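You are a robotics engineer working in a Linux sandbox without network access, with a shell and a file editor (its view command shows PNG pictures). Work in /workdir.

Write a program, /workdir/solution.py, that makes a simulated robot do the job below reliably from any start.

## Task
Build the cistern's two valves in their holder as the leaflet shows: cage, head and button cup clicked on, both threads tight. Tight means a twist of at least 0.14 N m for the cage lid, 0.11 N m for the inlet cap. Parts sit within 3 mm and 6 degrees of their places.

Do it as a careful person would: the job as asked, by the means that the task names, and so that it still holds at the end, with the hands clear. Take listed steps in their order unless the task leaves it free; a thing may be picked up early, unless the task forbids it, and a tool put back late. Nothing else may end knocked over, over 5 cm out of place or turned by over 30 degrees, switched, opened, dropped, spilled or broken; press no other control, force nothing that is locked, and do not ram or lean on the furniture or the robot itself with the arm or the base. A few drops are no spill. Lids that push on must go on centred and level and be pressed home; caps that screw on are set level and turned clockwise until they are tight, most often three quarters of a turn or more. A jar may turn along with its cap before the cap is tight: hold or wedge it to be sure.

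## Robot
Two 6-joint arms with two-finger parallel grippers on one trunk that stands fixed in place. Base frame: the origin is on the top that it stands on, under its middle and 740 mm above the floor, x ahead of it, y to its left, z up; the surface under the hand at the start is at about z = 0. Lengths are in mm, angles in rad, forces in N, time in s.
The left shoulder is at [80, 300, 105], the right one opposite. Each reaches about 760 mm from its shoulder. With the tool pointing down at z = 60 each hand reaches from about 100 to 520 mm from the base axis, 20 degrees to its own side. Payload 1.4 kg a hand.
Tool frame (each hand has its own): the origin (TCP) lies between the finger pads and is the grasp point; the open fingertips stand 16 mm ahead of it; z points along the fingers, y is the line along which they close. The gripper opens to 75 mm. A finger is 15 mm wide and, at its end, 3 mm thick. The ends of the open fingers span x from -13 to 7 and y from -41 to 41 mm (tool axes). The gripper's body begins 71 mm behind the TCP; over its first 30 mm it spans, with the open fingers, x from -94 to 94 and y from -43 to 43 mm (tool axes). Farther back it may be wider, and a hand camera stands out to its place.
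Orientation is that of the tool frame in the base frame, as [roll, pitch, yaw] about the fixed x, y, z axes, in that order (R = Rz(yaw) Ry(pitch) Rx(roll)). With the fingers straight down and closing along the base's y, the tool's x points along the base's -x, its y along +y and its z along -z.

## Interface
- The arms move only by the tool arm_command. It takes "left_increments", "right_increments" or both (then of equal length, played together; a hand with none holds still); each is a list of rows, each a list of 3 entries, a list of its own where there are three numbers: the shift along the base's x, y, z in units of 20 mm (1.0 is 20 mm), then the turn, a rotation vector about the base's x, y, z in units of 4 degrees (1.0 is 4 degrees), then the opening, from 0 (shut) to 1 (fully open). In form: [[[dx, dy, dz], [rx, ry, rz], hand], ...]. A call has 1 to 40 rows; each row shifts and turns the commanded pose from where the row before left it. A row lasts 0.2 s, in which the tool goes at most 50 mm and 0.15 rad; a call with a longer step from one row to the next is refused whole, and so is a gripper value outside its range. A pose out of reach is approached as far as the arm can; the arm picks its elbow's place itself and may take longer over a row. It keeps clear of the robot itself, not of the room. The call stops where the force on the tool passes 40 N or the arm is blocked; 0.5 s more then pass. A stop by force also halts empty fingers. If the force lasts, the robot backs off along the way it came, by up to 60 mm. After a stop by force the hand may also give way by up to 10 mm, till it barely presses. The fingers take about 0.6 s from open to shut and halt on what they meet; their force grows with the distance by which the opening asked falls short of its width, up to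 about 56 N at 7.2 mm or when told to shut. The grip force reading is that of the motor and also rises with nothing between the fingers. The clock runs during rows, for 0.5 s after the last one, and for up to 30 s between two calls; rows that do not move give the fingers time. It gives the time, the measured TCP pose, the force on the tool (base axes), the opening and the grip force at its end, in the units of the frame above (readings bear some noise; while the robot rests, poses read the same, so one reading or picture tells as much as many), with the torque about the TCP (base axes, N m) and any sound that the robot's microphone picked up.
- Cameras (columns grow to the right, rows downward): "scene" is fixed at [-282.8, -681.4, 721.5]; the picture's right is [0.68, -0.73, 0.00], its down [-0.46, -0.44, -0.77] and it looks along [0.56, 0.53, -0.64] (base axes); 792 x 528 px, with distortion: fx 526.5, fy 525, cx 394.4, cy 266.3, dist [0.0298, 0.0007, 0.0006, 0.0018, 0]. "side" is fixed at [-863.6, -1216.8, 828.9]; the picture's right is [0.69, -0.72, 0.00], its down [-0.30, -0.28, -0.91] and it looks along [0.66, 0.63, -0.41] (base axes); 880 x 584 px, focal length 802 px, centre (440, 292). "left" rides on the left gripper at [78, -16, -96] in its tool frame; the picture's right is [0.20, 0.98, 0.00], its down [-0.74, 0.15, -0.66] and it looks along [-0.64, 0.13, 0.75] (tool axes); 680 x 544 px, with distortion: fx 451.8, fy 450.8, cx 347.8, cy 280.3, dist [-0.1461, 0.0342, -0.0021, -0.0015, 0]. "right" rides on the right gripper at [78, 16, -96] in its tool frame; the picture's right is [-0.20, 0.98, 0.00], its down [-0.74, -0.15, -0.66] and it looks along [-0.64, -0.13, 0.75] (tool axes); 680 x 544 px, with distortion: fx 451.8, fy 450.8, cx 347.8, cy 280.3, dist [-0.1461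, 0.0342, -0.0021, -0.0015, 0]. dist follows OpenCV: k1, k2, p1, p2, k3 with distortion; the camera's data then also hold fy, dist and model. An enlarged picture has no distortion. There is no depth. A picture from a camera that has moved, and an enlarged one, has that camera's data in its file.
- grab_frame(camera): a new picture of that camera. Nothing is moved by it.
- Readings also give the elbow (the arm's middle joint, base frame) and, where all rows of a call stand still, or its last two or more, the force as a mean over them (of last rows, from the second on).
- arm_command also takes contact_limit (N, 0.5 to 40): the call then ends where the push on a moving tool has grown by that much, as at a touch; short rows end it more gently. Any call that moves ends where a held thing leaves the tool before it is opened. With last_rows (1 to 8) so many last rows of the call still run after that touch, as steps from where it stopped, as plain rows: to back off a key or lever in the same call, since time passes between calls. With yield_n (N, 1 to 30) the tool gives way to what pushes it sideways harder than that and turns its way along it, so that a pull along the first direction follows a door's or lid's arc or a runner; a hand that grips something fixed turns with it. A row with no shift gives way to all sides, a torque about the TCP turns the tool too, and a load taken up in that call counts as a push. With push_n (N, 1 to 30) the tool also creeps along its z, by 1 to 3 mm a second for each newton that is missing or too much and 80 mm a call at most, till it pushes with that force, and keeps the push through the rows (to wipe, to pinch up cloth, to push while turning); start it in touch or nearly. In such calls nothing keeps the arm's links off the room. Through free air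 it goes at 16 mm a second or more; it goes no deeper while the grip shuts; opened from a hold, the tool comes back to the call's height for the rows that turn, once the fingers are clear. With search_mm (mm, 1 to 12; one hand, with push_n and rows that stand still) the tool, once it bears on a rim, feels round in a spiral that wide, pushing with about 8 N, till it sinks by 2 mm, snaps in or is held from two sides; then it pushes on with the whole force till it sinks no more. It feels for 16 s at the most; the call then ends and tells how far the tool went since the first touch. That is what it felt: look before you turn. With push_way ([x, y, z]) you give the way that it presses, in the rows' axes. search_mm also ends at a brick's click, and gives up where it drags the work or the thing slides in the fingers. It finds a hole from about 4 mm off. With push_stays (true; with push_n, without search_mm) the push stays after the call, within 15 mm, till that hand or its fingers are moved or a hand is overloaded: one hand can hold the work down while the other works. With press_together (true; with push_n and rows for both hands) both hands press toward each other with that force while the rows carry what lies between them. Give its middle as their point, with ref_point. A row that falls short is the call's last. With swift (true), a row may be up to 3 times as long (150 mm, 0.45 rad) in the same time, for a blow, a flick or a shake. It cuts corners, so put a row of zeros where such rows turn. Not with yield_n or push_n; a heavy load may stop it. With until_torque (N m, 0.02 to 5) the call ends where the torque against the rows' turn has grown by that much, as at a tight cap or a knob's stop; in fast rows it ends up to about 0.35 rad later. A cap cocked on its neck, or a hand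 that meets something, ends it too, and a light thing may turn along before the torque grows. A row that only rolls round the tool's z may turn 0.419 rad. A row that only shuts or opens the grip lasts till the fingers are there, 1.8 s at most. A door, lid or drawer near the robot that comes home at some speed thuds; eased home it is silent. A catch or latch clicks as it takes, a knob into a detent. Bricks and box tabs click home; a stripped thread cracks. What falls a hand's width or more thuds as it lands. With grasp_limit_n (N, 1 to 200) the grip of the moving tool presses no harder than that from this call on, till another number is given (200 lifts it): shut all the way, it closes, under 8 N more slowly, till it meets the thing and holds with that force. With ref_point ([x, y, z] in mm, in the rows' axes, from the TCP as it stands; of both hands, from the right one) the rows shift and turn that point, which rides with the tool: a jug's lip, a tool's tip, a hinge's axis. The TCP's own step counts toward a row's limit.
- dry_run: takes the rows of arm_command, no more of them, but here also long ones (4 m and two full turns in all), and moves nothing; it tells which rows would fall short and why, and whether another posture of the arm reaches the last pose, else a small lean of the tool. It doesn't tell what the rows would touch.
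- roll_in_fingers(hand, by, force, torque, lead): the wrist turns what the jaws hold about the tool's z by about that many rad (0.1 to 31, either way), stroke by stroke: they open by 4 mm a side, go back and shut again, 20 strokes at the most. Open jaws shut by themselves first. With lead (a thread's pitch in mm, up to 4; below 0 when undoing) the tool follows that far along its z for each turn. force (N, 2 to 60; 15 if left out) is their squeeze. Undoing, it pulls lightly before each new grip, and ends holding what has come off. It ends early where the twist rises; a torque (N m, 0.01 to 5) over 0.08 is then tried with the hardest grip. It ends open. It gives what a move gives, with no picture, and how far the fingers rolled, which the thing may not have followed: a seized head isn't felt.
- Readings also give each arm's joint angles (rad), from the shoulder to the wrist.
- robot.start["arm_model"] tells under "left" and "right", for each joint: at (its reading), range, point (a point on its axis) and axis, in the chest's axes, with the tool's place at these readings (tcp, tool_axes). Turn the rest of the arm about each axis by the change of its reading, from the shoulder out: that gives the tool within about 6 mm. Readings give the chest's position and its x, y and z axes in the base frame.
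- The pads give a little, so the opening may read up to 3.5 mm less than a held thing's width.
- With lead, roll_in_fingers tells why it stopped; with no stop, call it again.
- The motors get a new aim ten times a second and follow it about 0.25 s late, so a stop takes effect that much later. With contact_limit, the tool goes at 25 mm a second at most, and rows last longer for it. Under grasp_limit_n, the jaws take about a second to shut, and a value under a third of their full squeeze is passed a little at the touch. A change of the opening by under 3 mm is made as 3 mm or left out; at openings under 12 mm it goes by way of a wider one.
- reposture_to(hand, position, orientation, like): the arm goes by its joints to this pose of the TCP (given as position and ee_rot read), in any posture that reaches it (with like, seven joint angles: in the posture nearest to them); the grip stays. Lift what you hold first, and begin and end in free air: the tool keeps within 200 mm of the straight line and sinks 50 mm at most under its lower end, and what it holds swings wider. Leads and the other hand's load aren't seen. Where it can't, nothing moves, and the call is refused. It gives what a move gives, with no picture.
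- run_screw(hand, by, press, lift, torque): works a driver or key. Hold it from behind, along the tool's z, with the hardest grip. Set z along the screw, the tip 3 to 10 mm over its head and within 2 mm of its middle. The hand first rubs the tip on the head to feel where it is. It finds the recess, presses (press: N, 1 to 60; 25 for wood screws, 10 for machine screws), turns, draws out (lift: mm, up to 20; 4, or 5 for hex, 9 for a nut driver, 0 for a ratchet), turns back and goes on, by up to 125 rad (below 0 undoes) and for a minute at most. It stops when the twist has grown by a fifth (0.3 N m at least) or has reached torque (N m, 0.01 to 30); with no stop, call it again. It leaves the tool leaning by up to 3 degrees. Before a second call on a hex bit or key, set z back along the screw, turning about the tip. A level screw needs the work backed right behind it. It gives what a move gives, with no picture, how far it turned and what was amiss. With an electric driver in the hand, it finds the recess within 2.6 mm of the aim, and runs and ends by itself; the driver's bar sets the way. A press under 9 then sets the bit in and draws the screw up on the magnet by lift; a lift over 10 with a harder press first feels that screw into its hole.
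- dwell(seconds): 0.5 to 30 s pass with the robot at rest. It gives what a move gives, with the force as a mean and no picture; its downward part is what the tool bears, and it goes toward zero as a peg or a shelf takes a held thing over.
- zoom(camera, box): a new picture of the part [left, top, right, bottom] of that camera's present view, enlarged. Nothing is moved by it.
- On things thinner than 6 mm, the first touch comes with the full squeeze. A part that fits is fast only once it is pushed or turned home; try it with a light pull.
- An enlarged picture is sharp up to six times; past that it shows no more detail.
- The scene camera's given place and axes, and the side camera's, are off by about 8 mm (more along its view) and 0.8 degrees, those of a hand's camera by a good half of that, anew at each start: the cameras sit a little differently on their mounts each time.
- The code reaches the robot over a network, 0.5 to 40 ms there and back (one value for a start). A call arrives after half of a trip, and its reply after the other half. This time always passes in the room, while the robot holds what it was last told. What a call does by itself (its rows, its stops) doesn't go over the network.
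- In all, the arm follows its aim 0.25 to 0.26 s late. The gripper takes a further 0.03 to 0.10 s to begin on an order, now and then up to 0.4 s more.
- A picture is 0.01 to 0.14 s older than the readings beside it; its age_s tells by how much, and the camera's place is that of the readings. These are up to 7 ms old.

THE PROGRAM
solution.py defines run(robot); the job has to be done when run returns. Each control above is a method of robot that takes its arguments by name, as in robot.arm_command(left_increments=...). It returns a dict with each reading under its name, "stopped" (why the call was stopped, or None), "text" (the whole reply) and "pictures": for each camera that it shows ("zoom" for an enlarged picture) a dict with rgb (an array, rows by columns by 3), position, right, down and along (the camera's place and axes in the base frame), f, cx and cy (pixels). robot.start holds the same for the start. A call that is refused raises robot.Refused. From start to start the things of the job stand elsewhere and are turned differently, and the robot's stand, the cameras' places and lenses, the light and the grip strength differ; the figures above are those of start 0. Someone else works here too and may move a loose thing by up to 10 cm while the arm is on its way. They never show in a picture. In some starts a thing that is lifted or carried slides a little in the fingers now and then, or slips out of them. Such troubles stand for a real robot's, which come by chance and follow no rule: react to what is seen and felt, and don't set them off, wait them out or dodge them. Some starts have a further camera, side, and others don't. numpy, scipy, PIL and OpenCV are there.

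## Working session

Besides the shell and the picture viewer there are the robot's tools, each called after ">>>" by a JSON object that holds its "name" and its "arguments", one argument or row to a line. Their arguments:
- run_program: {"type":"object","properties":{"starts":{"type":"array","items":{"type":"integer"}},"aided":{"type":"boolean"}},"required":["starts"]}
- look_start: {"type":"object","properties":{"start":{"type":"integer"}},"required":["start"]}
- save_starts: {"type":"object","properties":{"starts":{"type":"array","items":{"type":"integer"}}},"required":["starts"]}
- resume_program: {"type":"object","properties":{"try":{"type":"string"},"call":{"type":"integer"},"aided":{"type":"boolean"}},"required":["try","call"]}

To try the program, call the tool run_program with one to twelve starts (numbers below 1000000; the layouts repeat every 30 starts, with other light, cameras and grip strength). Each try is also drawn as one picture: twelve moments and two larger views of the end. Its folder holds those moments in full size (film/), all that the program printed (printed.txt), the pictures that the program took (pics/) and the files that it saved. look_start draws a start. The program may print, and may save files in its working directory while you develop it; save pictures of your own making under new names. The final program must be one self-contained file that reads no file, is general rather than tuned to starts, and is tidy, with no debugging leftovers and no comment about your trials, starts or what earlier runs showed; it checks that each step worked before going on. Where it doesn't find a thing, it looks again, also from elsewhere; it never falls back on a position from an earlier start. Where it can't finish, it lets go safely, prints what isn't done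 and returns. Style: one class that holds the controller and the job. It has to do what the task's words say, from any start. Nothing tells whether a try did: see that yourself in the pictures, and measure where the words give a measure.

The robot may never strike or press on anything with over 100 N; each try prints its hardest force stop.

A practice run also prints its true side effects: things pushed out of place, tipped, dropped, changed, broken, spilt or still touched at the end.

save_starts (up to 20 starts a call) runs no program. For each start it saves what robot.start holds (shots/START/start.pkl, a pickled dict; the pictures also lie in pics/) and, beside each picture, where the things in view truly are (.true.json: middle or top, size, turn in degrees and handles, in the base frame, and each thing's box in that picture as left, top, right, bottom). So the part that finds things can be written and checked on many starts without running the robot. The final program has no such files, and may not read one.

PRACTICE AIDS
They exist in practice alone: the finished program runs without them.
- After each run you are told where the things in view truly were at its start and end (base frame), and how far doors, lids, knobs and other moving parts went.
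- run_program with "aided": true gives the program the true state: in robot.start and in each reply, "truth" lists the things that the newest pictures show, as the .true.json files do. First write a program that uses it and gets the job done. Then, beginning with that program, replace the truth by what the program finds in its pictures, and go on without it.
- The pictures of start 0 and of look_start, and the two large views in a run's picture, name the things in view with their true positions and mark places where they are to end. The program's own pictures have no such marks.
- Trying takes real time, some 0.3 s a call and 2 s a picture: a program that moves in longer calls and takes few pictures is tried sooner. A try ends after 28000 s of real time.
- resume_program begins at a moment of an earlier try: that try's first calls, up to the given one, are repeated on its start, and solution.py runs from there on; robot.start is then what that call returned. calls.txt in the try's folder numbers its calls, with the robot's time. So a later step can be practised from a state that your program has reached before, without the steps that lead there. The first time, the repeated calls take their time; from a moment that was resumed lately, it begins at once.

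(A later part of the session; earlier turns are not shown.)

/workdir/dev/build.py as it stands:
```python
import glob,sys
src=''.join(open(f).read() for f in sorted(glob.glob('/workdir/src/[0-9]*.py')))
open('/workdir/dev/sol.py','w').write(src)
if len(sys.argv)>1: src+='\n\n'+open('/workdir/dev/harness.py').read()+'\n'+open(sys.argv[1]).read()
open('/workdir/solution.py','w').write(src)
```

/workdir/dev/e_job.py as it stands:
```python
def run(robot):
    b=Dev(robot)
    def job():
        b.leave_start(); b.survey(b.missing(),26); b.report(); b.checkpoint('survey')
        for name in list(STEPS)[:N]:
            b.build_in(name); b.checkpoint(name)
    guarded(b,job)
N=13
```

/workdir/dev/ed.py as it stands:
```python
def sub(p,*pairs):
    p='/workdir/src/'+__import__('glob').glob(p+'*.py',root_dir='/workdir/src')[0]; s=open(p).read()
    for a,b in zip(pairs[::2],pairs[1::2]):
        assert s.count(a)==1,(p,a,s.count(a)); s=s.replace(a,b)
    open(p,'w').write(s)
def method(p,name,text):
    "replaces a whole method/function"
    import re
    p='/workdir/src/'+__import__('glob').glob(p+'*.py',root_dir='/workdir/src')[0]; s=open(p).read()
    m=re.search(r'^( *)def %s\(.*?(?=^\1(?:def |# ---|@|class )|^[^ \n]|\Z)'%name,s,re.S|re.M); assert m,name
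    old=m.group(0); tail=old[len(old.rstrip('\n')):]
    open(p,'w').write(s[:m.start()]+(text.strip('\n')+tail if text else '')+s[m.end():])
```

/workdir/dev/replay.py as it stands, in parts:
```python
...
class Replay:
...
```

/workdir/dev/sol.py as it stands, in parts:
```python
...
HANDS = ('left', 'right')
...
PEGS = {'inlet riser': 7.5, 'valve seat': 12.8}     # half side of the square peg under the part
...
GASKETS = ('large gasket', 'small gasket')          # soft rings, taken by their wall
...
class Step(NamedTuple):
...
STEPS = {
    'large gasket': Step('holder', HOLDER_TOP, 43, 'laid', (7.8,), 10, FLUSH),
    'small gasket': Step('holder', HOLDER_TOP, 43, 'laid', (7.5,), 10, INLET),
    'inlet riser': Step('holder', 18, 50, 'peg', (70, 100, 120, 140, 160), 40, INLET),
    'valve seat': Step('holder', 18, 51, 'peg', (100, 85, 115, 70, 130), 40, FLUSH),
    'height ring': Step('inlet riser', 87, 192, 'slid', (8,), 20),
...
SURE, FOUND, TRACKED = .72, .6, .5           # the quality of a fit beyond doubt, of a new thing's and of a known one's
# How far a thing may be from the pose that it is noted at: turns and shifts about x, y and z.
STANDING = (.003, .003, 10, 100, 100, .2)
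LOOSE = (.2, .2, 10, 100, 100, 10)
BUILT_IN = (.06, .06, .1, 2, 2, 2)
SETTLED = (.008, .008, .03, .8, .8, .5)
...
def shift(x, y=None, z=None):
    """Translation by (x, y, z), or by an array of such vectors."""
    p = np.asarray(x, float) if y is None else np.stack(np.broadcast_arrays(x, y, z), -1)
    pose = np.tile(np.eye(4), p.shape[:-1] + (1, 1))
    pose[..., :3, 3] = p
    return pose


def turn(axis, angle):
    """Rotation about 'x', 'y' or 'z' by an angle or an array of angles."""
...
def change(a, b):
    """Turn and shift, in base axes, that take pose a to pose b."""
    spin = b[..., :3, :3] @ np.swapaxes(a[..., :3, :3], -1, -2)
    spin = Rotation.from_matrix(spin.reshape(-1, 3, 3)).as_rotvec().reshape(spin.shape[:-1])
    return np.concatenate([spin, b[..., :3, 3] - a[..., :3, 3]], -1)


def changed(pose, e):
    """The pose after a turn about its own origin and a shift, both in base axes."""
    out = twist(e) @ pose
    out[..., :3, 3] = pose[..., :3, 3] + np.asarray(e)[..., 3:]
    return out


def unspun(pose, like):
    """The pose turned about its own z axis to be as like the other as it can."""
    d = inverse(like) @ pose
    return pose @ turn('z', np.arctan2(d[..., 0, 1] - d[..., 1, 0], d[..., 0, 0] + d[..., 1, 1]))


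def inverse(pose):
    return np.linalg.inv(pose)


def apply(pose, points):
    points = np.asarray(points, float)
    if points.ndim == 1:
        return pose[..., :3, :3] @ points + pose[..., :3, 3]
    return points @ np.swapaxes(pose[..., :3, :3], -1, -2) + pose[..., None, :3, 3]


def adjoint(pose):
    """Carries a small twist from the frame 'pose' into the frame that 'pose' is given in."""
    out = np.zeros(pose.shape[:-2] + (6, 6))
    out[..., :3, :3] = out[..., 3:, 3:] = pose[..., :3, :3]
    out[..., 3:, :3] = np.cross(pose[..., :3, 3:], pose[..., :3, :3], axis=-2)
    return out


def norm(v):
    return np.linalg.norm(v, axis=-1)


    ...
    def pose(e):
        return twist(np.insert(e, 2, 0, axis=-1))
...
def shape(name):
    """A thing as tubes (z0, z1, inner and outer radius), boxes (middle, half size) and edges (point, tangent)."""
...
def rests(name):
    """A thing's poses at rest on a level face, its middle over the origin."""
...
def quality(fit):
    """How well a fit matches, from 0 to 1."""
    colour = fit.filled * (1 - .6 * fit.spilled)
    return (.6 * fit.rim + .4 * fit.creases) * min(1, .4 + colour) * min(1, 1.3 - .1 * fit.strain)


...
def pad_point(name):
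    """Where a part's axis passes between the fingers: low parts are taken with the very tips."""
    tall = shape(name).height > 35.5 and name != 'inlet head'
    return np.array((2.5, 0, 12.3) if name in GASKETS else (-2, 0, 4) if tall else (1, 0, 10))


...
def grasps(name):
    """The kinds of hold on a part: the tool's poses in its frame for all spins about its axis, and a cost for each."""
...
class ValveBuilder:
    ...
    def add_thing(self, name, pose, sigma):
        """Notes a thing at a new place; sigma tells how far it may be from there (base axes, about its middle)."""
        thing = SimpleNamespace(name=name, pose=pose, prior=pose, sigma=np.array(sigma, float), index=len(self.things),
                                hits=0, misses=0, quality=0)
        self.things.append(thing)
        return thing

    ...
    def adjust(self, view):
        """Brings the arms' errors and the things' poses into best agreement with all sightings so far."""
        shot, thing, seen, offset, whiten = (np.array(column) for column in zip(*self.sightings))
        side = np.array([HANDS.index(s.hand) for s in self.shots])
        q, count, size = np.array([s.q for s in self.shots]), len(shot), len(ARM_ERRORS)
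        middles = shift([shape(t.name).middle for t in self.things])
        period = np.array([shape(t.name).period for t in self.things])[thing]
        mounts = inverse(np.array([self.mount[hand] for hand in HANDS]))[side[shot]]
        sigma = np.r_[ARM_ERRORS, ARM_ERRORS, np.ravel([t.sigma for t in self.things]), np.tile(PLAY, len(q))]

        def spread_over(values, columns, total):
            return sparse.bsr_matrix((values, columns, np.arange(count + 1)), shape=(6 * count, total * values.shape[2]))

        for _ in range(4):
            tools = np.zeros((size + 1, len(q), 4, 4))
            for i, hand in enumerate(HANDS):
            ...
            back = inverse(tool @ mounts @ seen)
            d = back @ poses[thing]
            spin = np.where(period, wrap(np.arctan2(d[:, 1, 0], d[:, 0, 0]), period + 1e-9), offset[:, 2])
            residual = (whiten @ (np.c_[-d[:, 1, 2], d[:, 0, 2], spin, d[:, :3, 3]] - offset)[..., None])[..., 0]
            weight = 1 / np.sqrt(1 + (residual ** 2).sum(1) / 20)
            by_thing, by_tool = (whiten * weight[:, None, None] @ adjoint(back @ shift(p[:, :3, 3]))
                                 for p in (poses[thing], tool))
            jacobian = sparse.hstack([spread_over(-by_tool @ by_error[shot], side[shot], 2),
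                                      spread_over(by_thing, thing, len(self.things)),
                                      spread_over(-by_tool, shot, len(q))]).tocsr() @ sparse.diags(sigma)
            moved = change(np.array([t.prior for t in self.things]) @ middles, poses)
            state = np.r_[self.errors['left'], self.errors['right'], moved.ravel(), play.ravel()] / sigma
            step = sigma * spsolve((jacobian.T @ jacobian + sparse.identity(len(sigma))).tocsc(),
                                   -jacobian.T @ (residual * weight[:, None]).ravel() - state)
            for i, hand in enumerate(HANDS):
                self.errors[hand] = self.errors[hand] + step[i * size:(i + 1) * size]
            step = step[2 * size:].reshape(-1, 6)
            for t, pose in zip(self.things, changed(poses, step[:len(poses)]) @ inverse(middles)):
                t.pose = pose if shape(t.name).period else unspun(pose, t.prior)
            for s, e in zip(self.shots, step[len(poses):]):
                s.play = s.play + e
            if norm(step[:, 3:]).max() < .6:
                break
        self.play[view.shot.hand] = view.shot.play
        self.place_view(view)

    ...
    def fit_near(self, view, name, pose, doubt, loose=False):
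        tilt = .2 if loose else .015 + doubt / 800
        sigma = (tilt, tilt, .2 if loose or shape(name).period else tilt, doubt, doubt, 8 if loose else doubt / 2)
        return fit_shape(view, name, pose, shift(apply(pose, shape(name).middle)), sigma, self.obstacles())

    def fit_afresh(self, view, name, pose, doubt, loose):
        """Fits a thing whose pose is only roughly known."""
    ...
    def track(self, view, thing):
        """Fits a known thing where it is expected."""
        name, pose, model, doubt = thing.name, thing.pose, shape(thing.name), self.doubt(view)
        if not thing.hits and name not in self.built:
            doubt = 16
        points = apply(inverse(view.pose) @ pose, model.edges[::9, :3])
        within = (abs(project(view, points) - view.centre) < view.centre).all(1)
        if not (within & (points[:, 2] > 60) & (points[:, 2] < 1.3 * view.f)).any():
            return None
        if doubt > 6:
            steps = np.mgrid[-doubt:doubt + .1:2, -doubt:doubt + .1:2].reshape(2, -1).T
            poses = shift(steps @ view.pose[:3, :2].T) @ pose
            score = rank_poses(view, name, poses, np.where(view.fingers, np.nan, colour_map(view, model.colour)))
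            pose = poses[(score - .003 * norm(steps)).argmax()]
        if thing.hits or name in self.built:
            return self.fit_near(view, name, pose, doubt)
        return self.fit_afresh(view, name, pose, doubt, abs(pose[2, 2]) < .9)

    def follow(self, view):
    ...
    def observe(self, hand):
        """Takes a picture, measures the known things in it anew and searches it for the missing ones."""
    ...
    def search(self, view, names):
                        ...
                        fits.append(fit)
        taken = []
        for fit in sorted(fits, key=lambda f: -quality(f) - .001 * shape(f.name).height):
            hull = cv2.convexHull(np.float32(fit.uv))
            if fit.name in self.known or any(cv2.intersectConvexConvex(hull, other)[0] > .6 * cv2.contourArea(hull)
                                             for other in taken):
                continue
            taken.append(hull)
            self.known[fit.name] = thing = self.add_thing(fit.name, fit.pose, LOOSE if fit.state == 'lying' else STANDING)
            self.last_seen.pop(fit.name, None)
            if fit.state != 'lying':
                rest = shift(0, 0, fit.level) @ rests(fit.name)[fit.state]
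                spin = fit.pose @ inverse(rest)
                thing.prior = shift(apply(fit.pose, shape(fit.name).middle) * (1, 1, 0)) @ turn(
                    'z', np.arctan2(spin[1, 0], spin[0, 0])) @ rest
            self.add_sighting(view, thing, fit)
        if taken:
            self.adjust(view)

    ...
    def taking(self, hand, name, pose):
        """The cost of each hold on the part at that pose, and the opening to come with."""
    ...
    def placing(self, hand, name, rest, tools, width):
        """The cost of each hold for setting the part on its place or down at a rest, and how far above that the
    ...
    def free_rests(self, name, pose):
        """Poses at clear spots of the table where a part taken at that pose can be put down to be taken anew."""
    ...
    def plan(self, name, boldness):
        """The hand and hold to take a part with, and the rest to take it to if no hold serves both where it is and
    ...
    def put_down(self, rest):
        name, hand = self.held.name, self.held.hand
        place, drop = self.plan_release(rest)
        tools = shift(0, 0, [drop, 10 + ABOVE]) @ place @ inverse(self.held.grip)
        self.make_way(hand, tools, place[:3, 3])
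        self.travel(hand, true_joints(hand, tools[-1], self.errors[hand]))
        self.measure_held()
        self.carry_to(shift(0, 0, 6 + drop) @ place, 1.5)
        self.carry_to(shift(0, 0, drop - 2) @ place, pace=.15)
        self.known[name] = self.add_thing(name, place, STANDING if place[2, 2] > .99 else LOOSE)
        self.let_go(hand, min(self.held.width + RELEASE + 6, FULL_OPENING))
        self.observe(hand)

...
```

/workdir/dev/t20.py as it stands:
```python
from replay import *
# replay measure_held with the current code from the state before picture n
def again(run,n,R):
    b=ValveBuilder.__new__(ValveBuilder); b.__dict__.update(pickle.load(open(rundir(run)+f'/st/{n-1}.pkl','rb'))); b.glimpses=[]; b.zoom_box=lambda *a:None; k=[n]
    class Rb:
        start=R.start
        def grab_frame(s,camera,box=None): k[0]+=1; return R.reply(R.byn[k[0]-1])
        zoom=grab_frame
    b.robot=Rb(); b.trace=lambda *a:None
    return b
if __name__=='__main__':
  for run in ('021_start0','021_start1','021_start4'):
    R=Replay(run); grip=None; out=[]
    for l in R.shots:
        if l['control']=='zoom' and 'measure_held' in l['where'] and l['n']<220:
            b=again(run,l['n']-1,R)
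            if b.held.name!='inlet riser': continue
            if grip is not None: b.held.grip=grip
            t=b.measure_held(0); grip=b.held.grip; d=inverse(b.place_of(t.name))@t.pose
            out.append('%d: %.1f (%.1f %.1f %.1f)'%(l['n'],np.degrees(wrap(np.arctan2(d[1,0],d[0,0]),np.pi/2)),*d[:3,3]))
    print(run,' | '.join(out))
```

View /workdir/pics/m1.png

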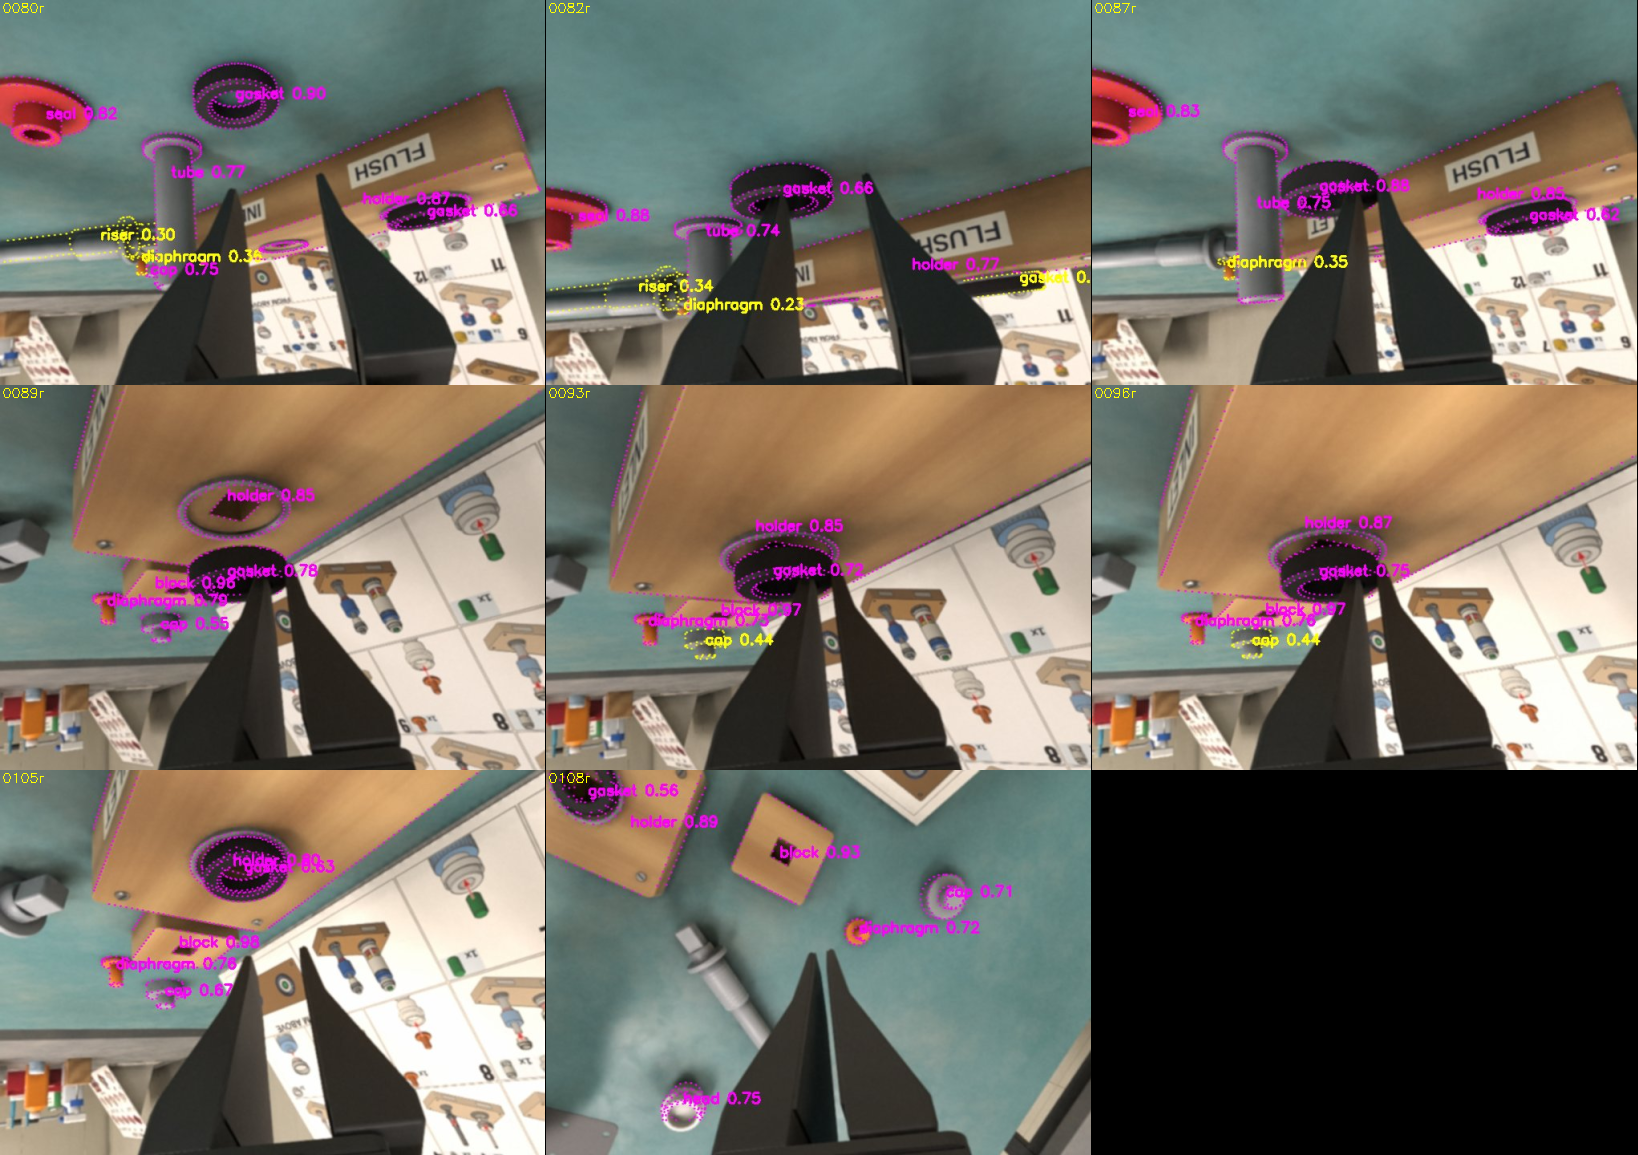

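```bash
cd /workdir/dev; export OMP_NUM_THREADS=1; python - <<'EOF'
from t20 import *
R=Replay('021_start3'); b=again('021_start3',108,R); b.observe('right'); name='inlet riser'
t=b.known[name]; print(apply(t.pose,(0,0,96)),t.pose[:3,2],t.quality, list(b.last_seen))
k=grasps(name)
for h in HANDS:
    c,o=b.taking(h,name,t.pose); print(h,np.isfinite(c).sum(),c.min())
    last=b.placing(h,name,None,k.tools,k.width)[0]; print(' last',np.isfinite(last).sum(),last.min())
    for i in np.flatnonzero(np.isfinite(last).any(1)): print('   ',STEPS[name].holds[i//19],[-120,-105,-90,-75,-60,-45,-30,-15,0,15,25,35,45,55,65,75,90,105,120][i%19],'%.1f %.1f'%(last[i].min(),c[i].min()),end=';')
    print()
rs=b.free_rests(name,t.pose); print(len(rs))
for r in rs: print(apply(r,(0,0,96)).round(),r[:3,2].round(1),[np.isfinite(b.taking(h,name,r)[0]).sum() for h in HANDS])
print(b.plan(name,.01))
EOF
```

```text
[ 258.04 -465.28   13.12] [-0.56 -0.83 -0.06] 0.7818023317690119 []
left 0 inf
 last 57 0.08001175062508824
    70 65 0.3 inf;    70 75 0.1 inf;    100 65 0.4 inf;    100 75 0.1 inf;    100 90 0.1 inf;    120 65 0.8 inf;    120 75 0.1 inf;    120 90 0.1 inf;    120 105 1.7 inf;    140 75 0.2 inf;    140 90 0.1 inf;    140 105 0.8 inf;    160 75 0.2 inf;    160 90 0.1 inf;    160 105 0.3 inf;
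right 12 0.5391085385074693
 last 261 0.1779507625196204
    70 -60 0.8 inf;    70 65 0.4 0.7;    70 75 0.9 0.7;    100 -75 3.0 inf;    100 -60 0.5 inf;    100 -45 0.7 inf;    100 -30 1.2 inf;    100 -15 4.5 inf;    100 55 1.3 inf;    100 65 0.3 inf;    100 75 0.6 inf;    100 90 2.6 2.2;    120 -75 1.3 inf;    120 -60 0.5 inf;    120 -45 0.9 inf;    120 -30 1.6 inf;    120 -15 5.0 inf;    120 45 0.5 inf;    120 55 0.3 inf;    120 65 0.3 inf;    120 75 0.5 inf;    120 90 2.0 inf;    140 -75 1.3 inf;    140 -60 0.7 inf;    140 -45 1.1 inf;    140 -30 2.3 inf;    140 15 2.6 inf;    140 25 0.8 inf;    140 35 0.4 inf;    140 45 0.3 inf;    140 55 0.3 inf;    140 65 0.2 inf;    140 75 0.4 inf;    140 90 1.3 inf;    160 -75 1.7 inf;    160 -60 0.9 inf;    160 -45 1.6 inf;    160 -30 3.3 inf;    160 25 1.1 inf;    160 35 0.4 inf;    160 45 0.2 inf;    160 55 0.2 inf;    160 65 0.2 inf;    160 75 0.3 inf;    160 90 1.0 inf;
14
[170. 160.  16.] [ 0.   1.  -0.1] [np.int64(44), np.int64(13)]
[250. -80.  16.] [-0.7 -0.7 -0.1] [np.int64(47), np.int64(33)]
[490. 320.  16.] [-0.7  0.7 -0.1] [np.int64(26), np.int64(0)]
[410. 360.  16.] [ 1.   0.  -0.1] [np.int64(24), np.int64(0)]
[170. 160.  16.] [-0.  -1.  -0.1] [np.int64(37), np.int64(20)]
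[530.  20.  16.] [ 0.7 -0.7 -0.1] [np.int64(4), np.int64(6)]
[250. -80.  16.] [ 0.7  0.7 -0.1] [np.int64(60), np.int64(32)]
[370. 380.  16.] [-1.   0.  -0.1] [np.int64(29), np.int64(0)]
[ 290. -520.   16.] [-0.  -1.  -0.1] [np.int64(0), np.int64(36)]
[530.  20.  16.] [-0.7  0.7 -0.1] [np.int64(10), np.int64(5)]
[270. 380.  16.] [ 1.   0.  -0.1] [np.int64(31), np.int64(0)]
[550. 380.  16.] [-1.   0.  -0.1] [np.int64(17), np.int64(0)]
[150. 140.  16.] [ 0.7  0.7 -0.1] [np.int64(59), np.int64(16)]
[ 230. -400.   16.] [ 0.7 -0.7 -0.1] [np.int64(0), np.int64(34)]
namespace(cost=np.float64(4.150353003156762), hand='right', hold=array([[-0.25,  0.26,  0.93, -4.23],
       [ 0.07,  0.97, -0.25,  1.13],
       [-0.97,  0.  , -0.26, 69.1 ],
       [ 0.  ,  0.  ,  0.  ,  1.  ]]), opening=np.float64(50.2), width=np.float64(26.2), standoff=array([[   0.54,    0.83,    0.14,  265.31],
       [   0.78,   -0.56,    0.29, -459.42],
       [   0.32,   -0.05,   -0.95,   71.26],
       [   0.  ,    0.  ,    0.  ,    1.  ]]), rest=None)
```

```bash
cd /workdir/dev; export OMP_NUM_THREADS=1; python - <<'EOF'
from ed import *
sub('1',"""# How far a thing may be from the pose that it is noted at: turns and shifts about x, y and z.
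STANDING = (.003, .003, 10, 100, 100, .2)
LOOSE = (.2, .2, 10, 100, 100, 10)
""","""# How far a thing may be from the pose that it is noted at: turns and shifts about x (where its top points), y and z.
STANDING = (.003, .003, 10, 100, 100, .2)
LYING = (1, .03, 10, 100, 100, 1.5)
LOOSE = (.3, .2, 10, 100, 100, 10)
""","def inverse(pose):","""def heading(pose):
    \"\"\"The turn about the vertical that takes x to where the pose's z axis points.\"\"\"
    return turn('z', np.arctan2(pose[..., 1, 2], pose[..., 0, 2]))


def inverse(pose):""")
sub('5',"(base axes, about its middle).","(about its middle).",
"""        mounts = inverse(""","""        priors = np.array([t.prior for t in self.things])
        axes = adjoint(heading(priors))
        mounts = inverse(""",
"spread_over(by_thing, thing,","spread_over(by_thing @ axes[thing], thing,",
"moved = change(np.array([t.prior for t in self.things]) @ middles, poses)","moved = change(priors @ middles, poses)[:, None] @ axes",
"changed(poses, step[:len(poses)]) @ inverse(middles)):","changed(poses, (axes @ step[:len(poses), :, None])[..., 0]) @ inverse(middles)):",
"""            self.known[fit.name] = thing = self.add_thing(fit.name, fit.pose, LOOSE if fit.state == 'lying' else STANDING)
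            self.last_seen.pop(fit.name, None)
            if fit.state != 'lying':
                rest = shift(0, 0, fit.level) @ rests(fit.name)[fit.state]
                spin = fit.pose @ inverse(rest)
                thing.prior = shift(apply(fit.pose, shape(fit.name).middle) * (1, 1, 0)) @ turn(
                    'z', np.arctan2(spin[1, 0], spin[0, 0])) @ rest
""","""            self.known[fit.name] = thing = self.add_thing(fit.name, fit.pose, LOOSE)
            self.last_seen.pop(fit.name, None)
            x, y, _ = apply(fit.pose, shape(fit.name).middle)
            rest = unspun(shift(x, y, fit.level) @ heading(fit.pose) @ rests(fit.name)[fit.state], fit.pose)
            if norm(change(rest, fit.pose)[:3]) < .16:
                thing.prior, thing.sigma = rest, LYING if fit.state == 'lying' else STANDING
""",
"""        if thing.hits or name in self.built:
            return self.fit_near(view, name, pose, doubt)
        return self.fit_afresh(view, name, pose, doubt, abs(pose[2, 2]) < .9)
""","""        fit, loose = self.fit_near(view, name, pose, doubt), abs(pose[2, 2]) < .99
        if fit and name not in self.built and (not thing.hits or loose and quality(fit) < SURE):
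            fit = max(fit, self.fit_afresh(view, name, pose, max(doubt, 8), loose) or fit, key=quality)
        return fit
""")
sub('3',"""    return np.array((2.5, 0, 12.3) if name in GASKETS else (-2, 0, 4) if tall else (1, 0, 10))""",
"""    return np.array((2.5, 0, 12.3) if name in GASKETS else (-1, 0, 7) if name in PEGS else (-2, 0, 4) if tall else (1, 0, 10))""")
sub('7',"STANDING if place[2, 2] > .99 else LOOSE","STANDING if place[2, 2] > .99 else LYING")
EOF
python build.py e_job.py; python - <<'EOF'
from t20 import *
R=Replay('021_start3'); b=again('021_start3',108,R); b.observe('right'); name='inlet riser'
t=b.known[name]; print(apply(t.pose,(0,0,96)),t.pose[:3,2],t.quality, list(b.last_seen))
c,o=b.taking('right',name,t.pose); print(np.isfinite(c).sum(),c.min())
EOF
```

```text
[ 258.81 -465.03   15.95] [-0.56 -0.83 -0.06] 0.7818023317690119 []
78 0.08927341862164478
```

>>> {"name": "run_program", "arguments": {
  "starts": [0,1,3,4]
}}

```text
start 0: the program ran to its end; ended at 1522 s after 1111 calls; force stops 0; side effects: none; picture: runs/022_start0/film.png
truly, at the start (base frame, mm): large gasket middle [198.0, -135.0, 6.0], turned -62.0 degrees; valve seat middle [247.0, 14.0, 77.0], turned 14.0 degrees; flush seal middle [334.0, 36.0, 8.0], turned -93.0 degrees; lift tube middle [415.0, 126.0, 43.0], turned 67.0 degrees; flush float middle [440.0, 231.0, 18.0], turned -125.0 degrees; full flush ring middle [247.0, 126.0, 11.0], turned -36.0 degrees; half flush stud middle [319.0, 87.0, 16.0], turned 14.0 degrees; inlet riser middle [446.0, -315.0, 16.0], turned 94.0 degrees; inlet float middle [281.0, -268.0, 24.0], turned -86.0 degrees; inlet diaphragm middle [326.0, -367.0, 14.0], turned 156.0 degrees; valve cage middle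 [550.0, 87.0, 60.0], turned -113.0 degrees; cage lid middle [147.0, 3.0, 14.0], turned -155.0 degrees; button cup middle [182.0, 286.0, 14.0], turned 56.0 degrees; inlet head middle [468.0, -180.0, 19.0], turned 122.0 degrees; inlet cap middle [181.0, -568.0, 15.0], turned 107.0 degrees; riser holder middle [420.0, -385.0, 13.0], turned -90.0 degrees
truly, at the end (base frame, mm): large gasket middle [389.0, -104.0, 46.0], turned -28.0 degrees; valve seat middle [389.0, -104.0, 95.0], turned 0.0 degrees; flush seal middle [388.0, -104.0, 155.0], turned -114.0 degrees; lift tube middle [415.0, 126.0, 43.0], turned 67.0 degrees; flush float middle [440.0, 231.0, 18.0], turned -125.0 degrees; full flush ring middle [247.0, 126.0, 11.0], turned -36.0 degrees; half flush stud middle [319.0, 87.0, 16.0], turned 14.0 degrees; small gasket middle [390.0, -241.0, 46.0], turned 99.0 degrees; inlet riser middle [390.0, -240.0, 115.0], turned -87.0 degrees; height ring middle [390.0, -240.0, 113.0], turned 132.0 degrees; inlet float middle [281.0, -268.0, 24.0], turned -86.0 degrees; inlet diaphragm middle [326.0, -367.0, 14.0], turned 156.0 degrees; valve cage middle [550.0, 87.0, 60.0], turned -113.0 degrees; cage lid middle [147.0, 3.0, 14.0], turned -155.0 degrees; button cup middle [182.0, 286.0, 14.0], turned 56.0 degrees; inlet head middle [468.0, -180.0, 19.0], turned 122.0 degrees
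Setback('flush seal')

start 1: the program ran to its end; ended at 436 s after 410 calls; force stops 0; side effects: cv seal is still touched; picture: runs/022_start1/film.png
truly, at the start (base frame, mm): large gasket middle [439.0, -8.0, 6.0], turned -25.0 degrees; valve seat middle [575.0, -87.0, 77.0], turned 14.0 degrees; flush seal middle [185.0, -280.0, 8.0], turned 12.0 degrees; lift tube middle [160.0, 65.0, 43.0], turned 37.0 degrees; flush float middle [233.0, -199.0, 18.0], turned 161.0 degrees; full flush ring middle [486.0, -188.0, 11.0], turned -62.0 degrees; half flush stud middle [74.0, -108.0, 16.0], turned 153.0 degrees; small gasket middle [216.0, -353.0, 5.0], turned 52.0 degrees; inlet riser middle [475.0, -504.0, 16.0], turned -174.0 degrees; height ring middle [242.0, -640.0, 7.0], turned -179.0 degrees; inlet float middle [286.0, -279.0, 24.0], turned 101.0 degrees; inlet diaphragm middle [467.0, -756.0, 14.0], turned 159.0 degrees; valve cage middle [204.0, -94.0, 28.0], turned 176.0 degrees; cage lid middle [431.0, 186.0, 14.0], turned 175.0 degrees; button cup middle [327.0, -44.0, 14.0], turned -118.0 degrees; inlet head middle [331.0, -564.0, 19.0], turned -142.0 degrees
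truly, at the end (base frame, mm): large gasket middle [390.0, -256.0, 46.0], turned -82.0 degrees; valve seat middle [390.0, -254.0, 124.0], turned 0.0 degrees; flush seal middle [390.0, -255.0, 186.0], turned -60.0 degrees; lift tube middle [160.0, 65.0, 43.0], turned 37.0 degrees; flush float middle [233.0, -199.0, 18.0], turned 161.0 degrees; full flush ring middle [486.0, -188.0, 11.0], turned -62.0 degrees; half flush stud middle [74.0, -108.0, 16.0], turned 153.0 degrees; small gasket middle [389.0, -390.0, 46.0], turned 35.0 degrees; inlet riser middle [389.0, -390.0, 115.0], turned 3.0 degrees; height ring middle [389.0, -391.0, 113.0], turned -172.0 degrees; inlet float middle [286.0, -279.0, 24.0], turned 101.0 degrees; inlet diaphragm middle [467.0, -756.0, 14.0], turned 159.0 degrees; valve cage middle [204.0, -94.0, 28.0], turned 176.0 degrees; cage lid middle [431.0, 186.0, 14.0], turned 175.0 degrees; button cup middle [327.0, -44.0, 14.0], turned -118.0 degrees; inlet head middle [331.0, -564.0, 19.0], turned -142.0 degrees
Setback('flush seal')

start 3: the program ran to its end; ended at 143 s after 122 calls; force stops 0; side effects: none; picture: runs/022_start3/film.png
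truly, at the start (base frame, mm): large gasket middle [295.0, -40.0, 6.0], turned 132.0 degrees; valve seat middle [543.0, 148.0, 77.0], turned 83.0 degrees; flush seal middle [168.0, -253.0, 8.0], turned -92.0 degrees; lift tube middle [239.0, -250.0, 43.0], turned -3.0 degrees; flush float middle [86.0, -6.0, 18.0], turned 170.0 degrees; full flush ring middle [105.0, -88.0, 11.0], turned 76.0 degrees; half flush stud middle [269.0, 259.0, 16.0], turned -83.0 degrees; small gasket middle [230.0, -184.0, 5.0], turned 126.0 degrees; inlet riser middle [268.0, -463.0, 16.0], turned 145.0 degrees; height ring middle [204.0, -25.0, 7.0], turned 171.0 degrees; inlet float middle [180.0, -566.0, 24.0], turned 122.0 degrees; inlet diaphragm middle [388.0, -539.0, 14.0], turned 10.0 degrees; valve cage middle [368.0, 229.0, 28.0], turned -173.0 degrees; cage lid middle [385.0, 121.0, 14.0], turned -143.0 degrees; button cup middle [285.0, 104.0, 14.0], turned -107.0 degrees; inlet head middle [150.0, -450.0, 19.0], turned -175.0 degrees
truly, at the end (base frame, mm): large gasket middle [391.0, -157.0, 47.0], turned 140.0 degrees; valve seat middle [543.0, 148.0, 77.0], turned 83.0 degrees; flush seal middle [168.0, -253.0, 8.0], turned -92.0 degrees; lift tube middle [234.0, -254.0, 43.0], turned -13.0 degrees; flush float middle [86.0, -6.0, 18.0], turned 170.0 degrees; half flush stud middle [269.0, 259.0, 16.0], turned -83.0 degrees; small gasket middle [391.0, -290.0, 45.0], turned 116.0 degrees; inlet riser middle [391.0, -290.0, 114.0], turned -88.0 degrees; height ring middle [204.0, -25.0, 7.0], turned 171.0 degrees; inlet float middle [180.0, -566.0, 24.0], turned 122.0 degrees; inlet diaphragm middle [388.0, -539.0, 14.0], turned 10.0 degrees; valve cage middle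 [368.0, 229.0, 28.0], turned -173.0 degrees; cage lid middle [385.0, 121.0, 14.0], turned -143.0 degrees; button cup middle [285.0, 104.0, 14.0], turned -107.0 degrees; inlet head middle [150.0, -450.0, 19.0], turned -175.0 degrees; inlet cap middle [462.0, -607.0, 15.0], turned 111.0 degrees
Setback('valve seat')

start 4: the program ran to its end; ended at 631 s after 441 calls; force stops 0; side effects: none; picture: runs/022_start4/film.png
truly, at the start (base frame, mm): large gasket middle [212.0, 576.0, 6.0], turned 11.0 degrees; valve seat middle [540.0, 519.0, 77.0], turned 18.0 degrees; flush seal middle [247.0, 148.0, 8.0], turned 154.0 degrees; lift tube middle [477.0, 267.0, 43.0], turned 103.0 degrees; flush float middle [103.0, 453.0, 18.0], turned -133.0 degrees; full flush ring middle [295.0, 689.0, 11.0], turned -129.0 degrees; half flush stud middle [58.0, 595.0, 16.0], turned 113.0 degrees; small gasket middle [200.0, 355.0, 5.0], turned -61.0 degrees; inlet riser middle [262.0, 289.0, 16.0], turned 27.0 degrees; height ring middle [168.0, 167.0, 7.0], turned 31.0 degrees; inlet float middle [386.0, -22.0, 24.0], turned 98.0 degrees; inlet diaphragm middle [178.0, 82.0, 14.0], turned -26.0 degrees; valve cage middle [355.0, 589.0, 28.0], turned 162.0 degrees; cage lid middle [577.0, 698.0, 14.0], turned -132.0 degrees; button cup middle [260.0, 441.0, 14.0], turned 35.0 degrees; inlet head middle [283.0, 50.0, 19.0], turned -54.0 degrees
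truly, at the end (base frame, mm): large gasket middle [390.0, 345.0, 47.0], turned -72.0 degrees; valve seat middle [540.0, 519.0, 77.0], turned 18.0 degrees; flush seal middle [247.0, 148.0, 8.0], turned 154.0 degrees; lift tube middle [477.0, 267.0, 43.0], turned 103.0 degrees; flush float middle [103.0, 453.0, 18.0], turned -133.0 degrees; full flush ring middle [295.0, 689.0, 11.0], turned -129.0 degrees; half flush stud middle [58.0, 595.0, 16.0], turned 113.0 degrees; small gasket middle [395.0, 196.0, 48.0], turned -93.0 degrees; inlet riser middle [281.0, 297.0, 16.0], turned -170.0 degrees; height ring middle [168.0, 167.0, 7.0], turned 31.0 degrees; inlet float middle [386.0, -22.0, 24.0], turned 98.0 degrees; inlet diaphragm middle [178.0, 82.0, 14.0], turned -26.0 degrees; valve cage middle [355.0, 589.0, 28.0], turned 162.0 degrees; cage lid middle [577.0, 698.0, 14.0], turned -132.0 degrees; button cup middle [260.0, 441.0, 14.0], turned 35.0 degrees; inlet head middle [283.0, 50.0, 19.0], turned -54.0 degrees
Setback('small gasket')
```

```bash
cd /workdir/runs; grep -v 'known' 022_start1/out.txt | cut -c1-110 | awk '!/lower/ || ++k%1==0' | head -150
```

```text
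46 CHECKPOINT survey t95 c10
46 plan large gasket cost 0.3 right h11 t25 open 31 rest None
55 gripped 6.70 7.00 11.20
57  held r 0.90 dg 4.3d 3.5 
60  held r 0.76 lz 0.74 dg 0.1d 0.4 off 0.2d -0.1 1.0 26.9
63  held r 0.72 lz 0.64 dg 0.1d 0.1 off 0.2d -0.8 0.1 6.9
64   lower 0 [ 1.3 -0.4  2.3] 6.70
65   lower 0 [0.9 0.5 1.3] 6.70
66   lower 4 [0.7 0.1 0.8] 6.70
67 down 1.23 0.00
71 check 0.63 0.59
71   off deg[-0.2  0.5  0. ] mm[ 0.3 -1.5  1.2]
71 CHECKPOINT large gasket t126 c13
71 plan small gasket cost 1.4 right h10 t45 open 32 rest None
78 gripped 8.00 8.00 12.70
80  held r 0.88 dg 0.2d 0.9 
83  held r 0.78 lz 0.79 dg 0.2d 1.2 off 0.2d -0.4 -0.2 27.4
86  held r 0.73 lz 0.65 dg 0.1d 1.2 off 0.2d -0.2 -1.0 6.2
87   lower 0 [-0.2 -0.7  1.8] 8.00
88   lower 0 [ 0.  -0.6  1.3] 8.00
89   lower 4 [-0.4 -1.3  0.8] 8.00
90 down 1.74 0.00
94 check 0.66 0.70
94   off deg[0.5 0.1 0. ] mm[-0.3 -0.4  1.4]
94 CHECKPOINT small gasket t147 c14
94 plan inlet riser cost 5.0 right h120 t-60 open 34 rest None
100 gripped 19.70 21.00 38.20
102  held r 0.74 dg 0.5d 1.4 
105  held r 0.73 lz 0.76 dg 0.8d 1.6 off 0.8d 0.4 0.9 51.1
111  held r 0.73 lz 0.77 dg 0.8d 0.2 off 0.4d 0.3 2.0 35.3
117  held r 0.74 lz 0.78 dg 0.4d 0.1 off 0.3d -0.5 1.6 35.7
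120  held r 0.72 lz 0.76 dg 0.1d 0.1 off 0.2d 0.5 1.7 35.5
124  held r 0.72 lz 0.84 dg 0.8d 0.3 off 0.1d -0.1 1.5 25.3
128  held r 0.71 lz 0.84 dg 0.2d 0.1 off 0.1d -0.3 1.6 25.2
131  held r 0.71 lz 0.86 dg 0.1d 0.1 off 0.1d -0.3 1.5 25.0
132   lower 0 [ 0.2  0.  21. ] 19.70
133   lower 0 [ 0.1  0.1 20.2] 19.70
134   lower 4 [-2.4  0.  15.2] 19.70
135   lower 0 [ 3.6  1.5 14.4] 19.70
136   lower 4 [-0.6 -0.1  9.9] 19.70
137   lower 0 [3.1 1.6 8.9] 19.70
138   lower 4 [-0.9 -0.2  3.9] 19.70
139   lower 0 [-0.5  0.9  1.5] 19.70
140   lower 0 [0.1 0.8 1.6] 19.70
143 down 1.79 0.00
147 check 0.77 0.80
147   off deg[ 0.3 -0.1  0. ] mm[0.4 1.7 0.7]
147 CHECKPOINT inlet riser t194 c17
147 plan valve seat cost 0.5 right h96 t45 open 34 rest None
155 gripped 9.00 10.20 35.70
157  held r 0.81 dg 0.2d 0.5 
160  held r 0.74 lz 0.80 dg 3.3d 1.3 off 1.2d -2.2 0.9 53.5
164  held r 0.78 lz 0.81 dg 0.1d 0.2 off 0.2d 0.3 -0.7 37.4
169  held r 0.75 lz 0.82 dg 0.3d 0.2 off 0.1d -1.2 -0.1 26.5
172  held r 0.75 lz 0.82 dg 0.3d 0.5 off 0.1d 0.4 -0.2 25.4
173   lower 0 [ 0.1 -0.1 20.3] 9.00
174   lower 0 [ 1.   1.5 18.9] 9.00
175   lower 4 [-0.3  0.1 13.1] 9.00
176   lower 0 [0.8 0.5 3. ] 9.00
177   lower 0 [0.8 0.3 2.4] 9.00
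180 down 0.63 0.00
184 check 0.74 0.81
184   off deg[ 0.1  0.1 -0. ] mm[ 0.5  0.1 -0.3]
184 CHECKPOINT valve seat t233 c20
184 plan height ring cost 2.0 right h8 t45 open 58 rest None
194 gripped 33.20 33.80 16.10
196  held r 0.78 dg 1.0d 0.2 
202  held r 0.84 lz 0.77 dg 1.2d 0.2 off 1.2d 0.0 0.0 131.4
208  held r 0.86 lz 0.76 dg 0.1d 0.4 off 0.1d 0.1 -0.0 109.7
209   lower 0 [  0.6  -0.  104.4] 32.80
210   lower 0 [ 1.3 -0.2 99.9] 32.80
211   lower 0 [ 1.3 -1.3 94.9] 32.80
212   lower 0 [ 1. -0. 79.] 32.80
213   lower 0 [ 1.1 -0.3 64.4] 32.80
214   lower 0 [ 0.6  0.  50.4] 32.80
215   lower 0 [ 0.2  0.5 35.5] 32.80
216   lower 0 [ 0.6  0.3 21. ] 32.80
217   lower 0 [ 1.2  0.3 18.8] 32.80
217 down 18.75 20.00
221 check 0.82 0.82
221   off deg[-0.3  1.2  0. ] mm[ 0.3 -0.7  0.1]
221 CHECKPOINT height ring t275 c22
221 plan flush seal cost 4.2 right h11 t25 open 43 rest None
229 gripped 15.50 18.60 5.60
231  held r 0.75 dg 1.6d 1.2 
234  held r 0.79 lz 0.80 dg 0.2d 1.7 off 0.7d 1.5 -0.4 130.6
238  held r 0.85 lz 0.79 dg 0.2d 0.3 off 0.3d 0.1 0.1 105.8
239   lower 0 [ -0.2   0.2 101.4] 15.50
240   lower 0 [ -0.8   0.6 100.2] 17.60
241   lower 4 [ 0.6 -0.1 99.8] 17.80
242   lower 8 [-0.2 -1.2 96.9] 17.80
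243   lower 0 [ 0.1  0.5 97.5] 17.80
244   lower 4 [-0.4 -0.6 97.1] 17.80
245   lower 8 [-0.4 -0.8 95.4] 17.80
246   lower 0 [-0.3  2.6 96.1] 17.80
247   lower 4 [ 0.4 -0.2 95.6] 17.80
248   lower 8 [ 0.6 -0.4 94.8] 17.80
249   lower 12 [-0.5 -0.9 94.1] 17.80
250   lower 16 [ 0.5 -2.5 91.6] 17.80
251   lower 0 [-0.2  2.4 93.5] 17.80
252   lower 4 [ 0.4  0.1 93.1] 17.80
253   lower 8 [ 0.4 -0.6 92.4] 17.80
254   lower 12 [ 0.5 -1.1 91.6] 17.80
255   lower 16 [ 0.4 -2.4 87.9] 17.80
256   lower 0 [-0.5  2.3 89.6] 17.80
257   lower 4 [-0.3  0.1 89.7] 17.80
258   lower 8 [ 0.7 -0.6 89. ] 17.80
259   lower 12 [ 0.1 -0.9 88.5] 17.80
260   lower 16 [ 0.5 -2.5 86.1] 17.80
261   lower 0 [ 0.   3.5 88.2] 18.10
262   lower 4 [ 1.1  0.3 87.8] 18.10
263   lower 8 [ 0.5 -0.4 87.3] 17.80
264   lower 12 [-0.1 -0.8 86.6] 17.80
265   lower 16 [ 0.9 -2.1 84.6] 17.80
266   lower 0 [-0.5  4.  86.9] 18.10
267   lower 4 [ 1.  -0.1 86.5] 17.80
268   lower 8 [ 0.2 -0.6 86. ] 17.80
269   lower 12 [ 1.  -1.1 85.3] 17.80
270   lower 16 [ 1.  -2.3 84.3] 17.80
273  held r 0.83 lz 0.76 dg 1.8d 0.2 off 1.4d 0.3 -0.4 106.7
277  held r 0.83 lz 0.80 dg 0.8d 0.1 off 1.2d 0.8 -0.3 106.2
278   lower 0 [  0.    0.1 101.2] 17.80
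279   lower 0 [ 0.1 -0.5 96.7] 17.80
280   lower 0 [-0.5 -0.7 90.2] 17.80
281   lower 0 [-0.1 -0.1 86. ] 17.80
282   lower 0 [ 0.1  0.4 85.6] 17.80
283   lower 4 [ 0.1 -0.5 85.9] 17.80
284   lower 8 [ 0.1 -1.  85.3] 17.80
285   lower 12 [ 0.5 -1.1 84.8] 17.80
286   lower 16 [ 0.2 -2.3 83. ] 17.80
287   lower 0 [-0.1  1.1 84.6] 18.10
288   lower 4 [ 0.9 -0.3 84.7] 18.10
289   lower 8 [ 0.5 -0.8 84.3] 17.80
290   lower 12 [ 0.1 -1.1 83.7] 17.80
291   lower 16 [ 0.2 -1.6 80.3] 17.80
292   lower 0 [-0.8  0.7 81.7] 18.10
293   lower 4 [-0.5 -0.3 81.9] 18.10
294   lower 8 [ 0.3 -0.6 81.5] 17.80
295   lower 12 [-0.4 -1.2 80.6] 17.80
296   lower 16 [ 0.8 -1.7 79.4] 17.80
299  held r 0.76 lz 0.78 dg 3.4d 5.4 off 2.7d -0.5 -0.3 103.0
303  held r 0.77 lz 0.77 dg 1.6d 0.2 off 1.4d 0.1 -0.1 104.9
306  held r 0.76 lz 0.74 dg 1.1d 0.7 off 1.4d 0.6 0.1 106.5
307   lower 0 [ -0.3  -0.1 103.3] 17.80
308   lower 0 [  0.3   3.  103.2] 17.80
309   lower 4 [  0.    1.4 102.6] 17.80
310   lower 8 [  0.6   2.6 101.3] 18.10
313   lower 0 [  1.2   0.8 101.6] 17.80
314   lower 0 [  1.2   2.5 101.1] 17.80
315   lower 4 [  1.9   2.4 100.7] 17.80
```

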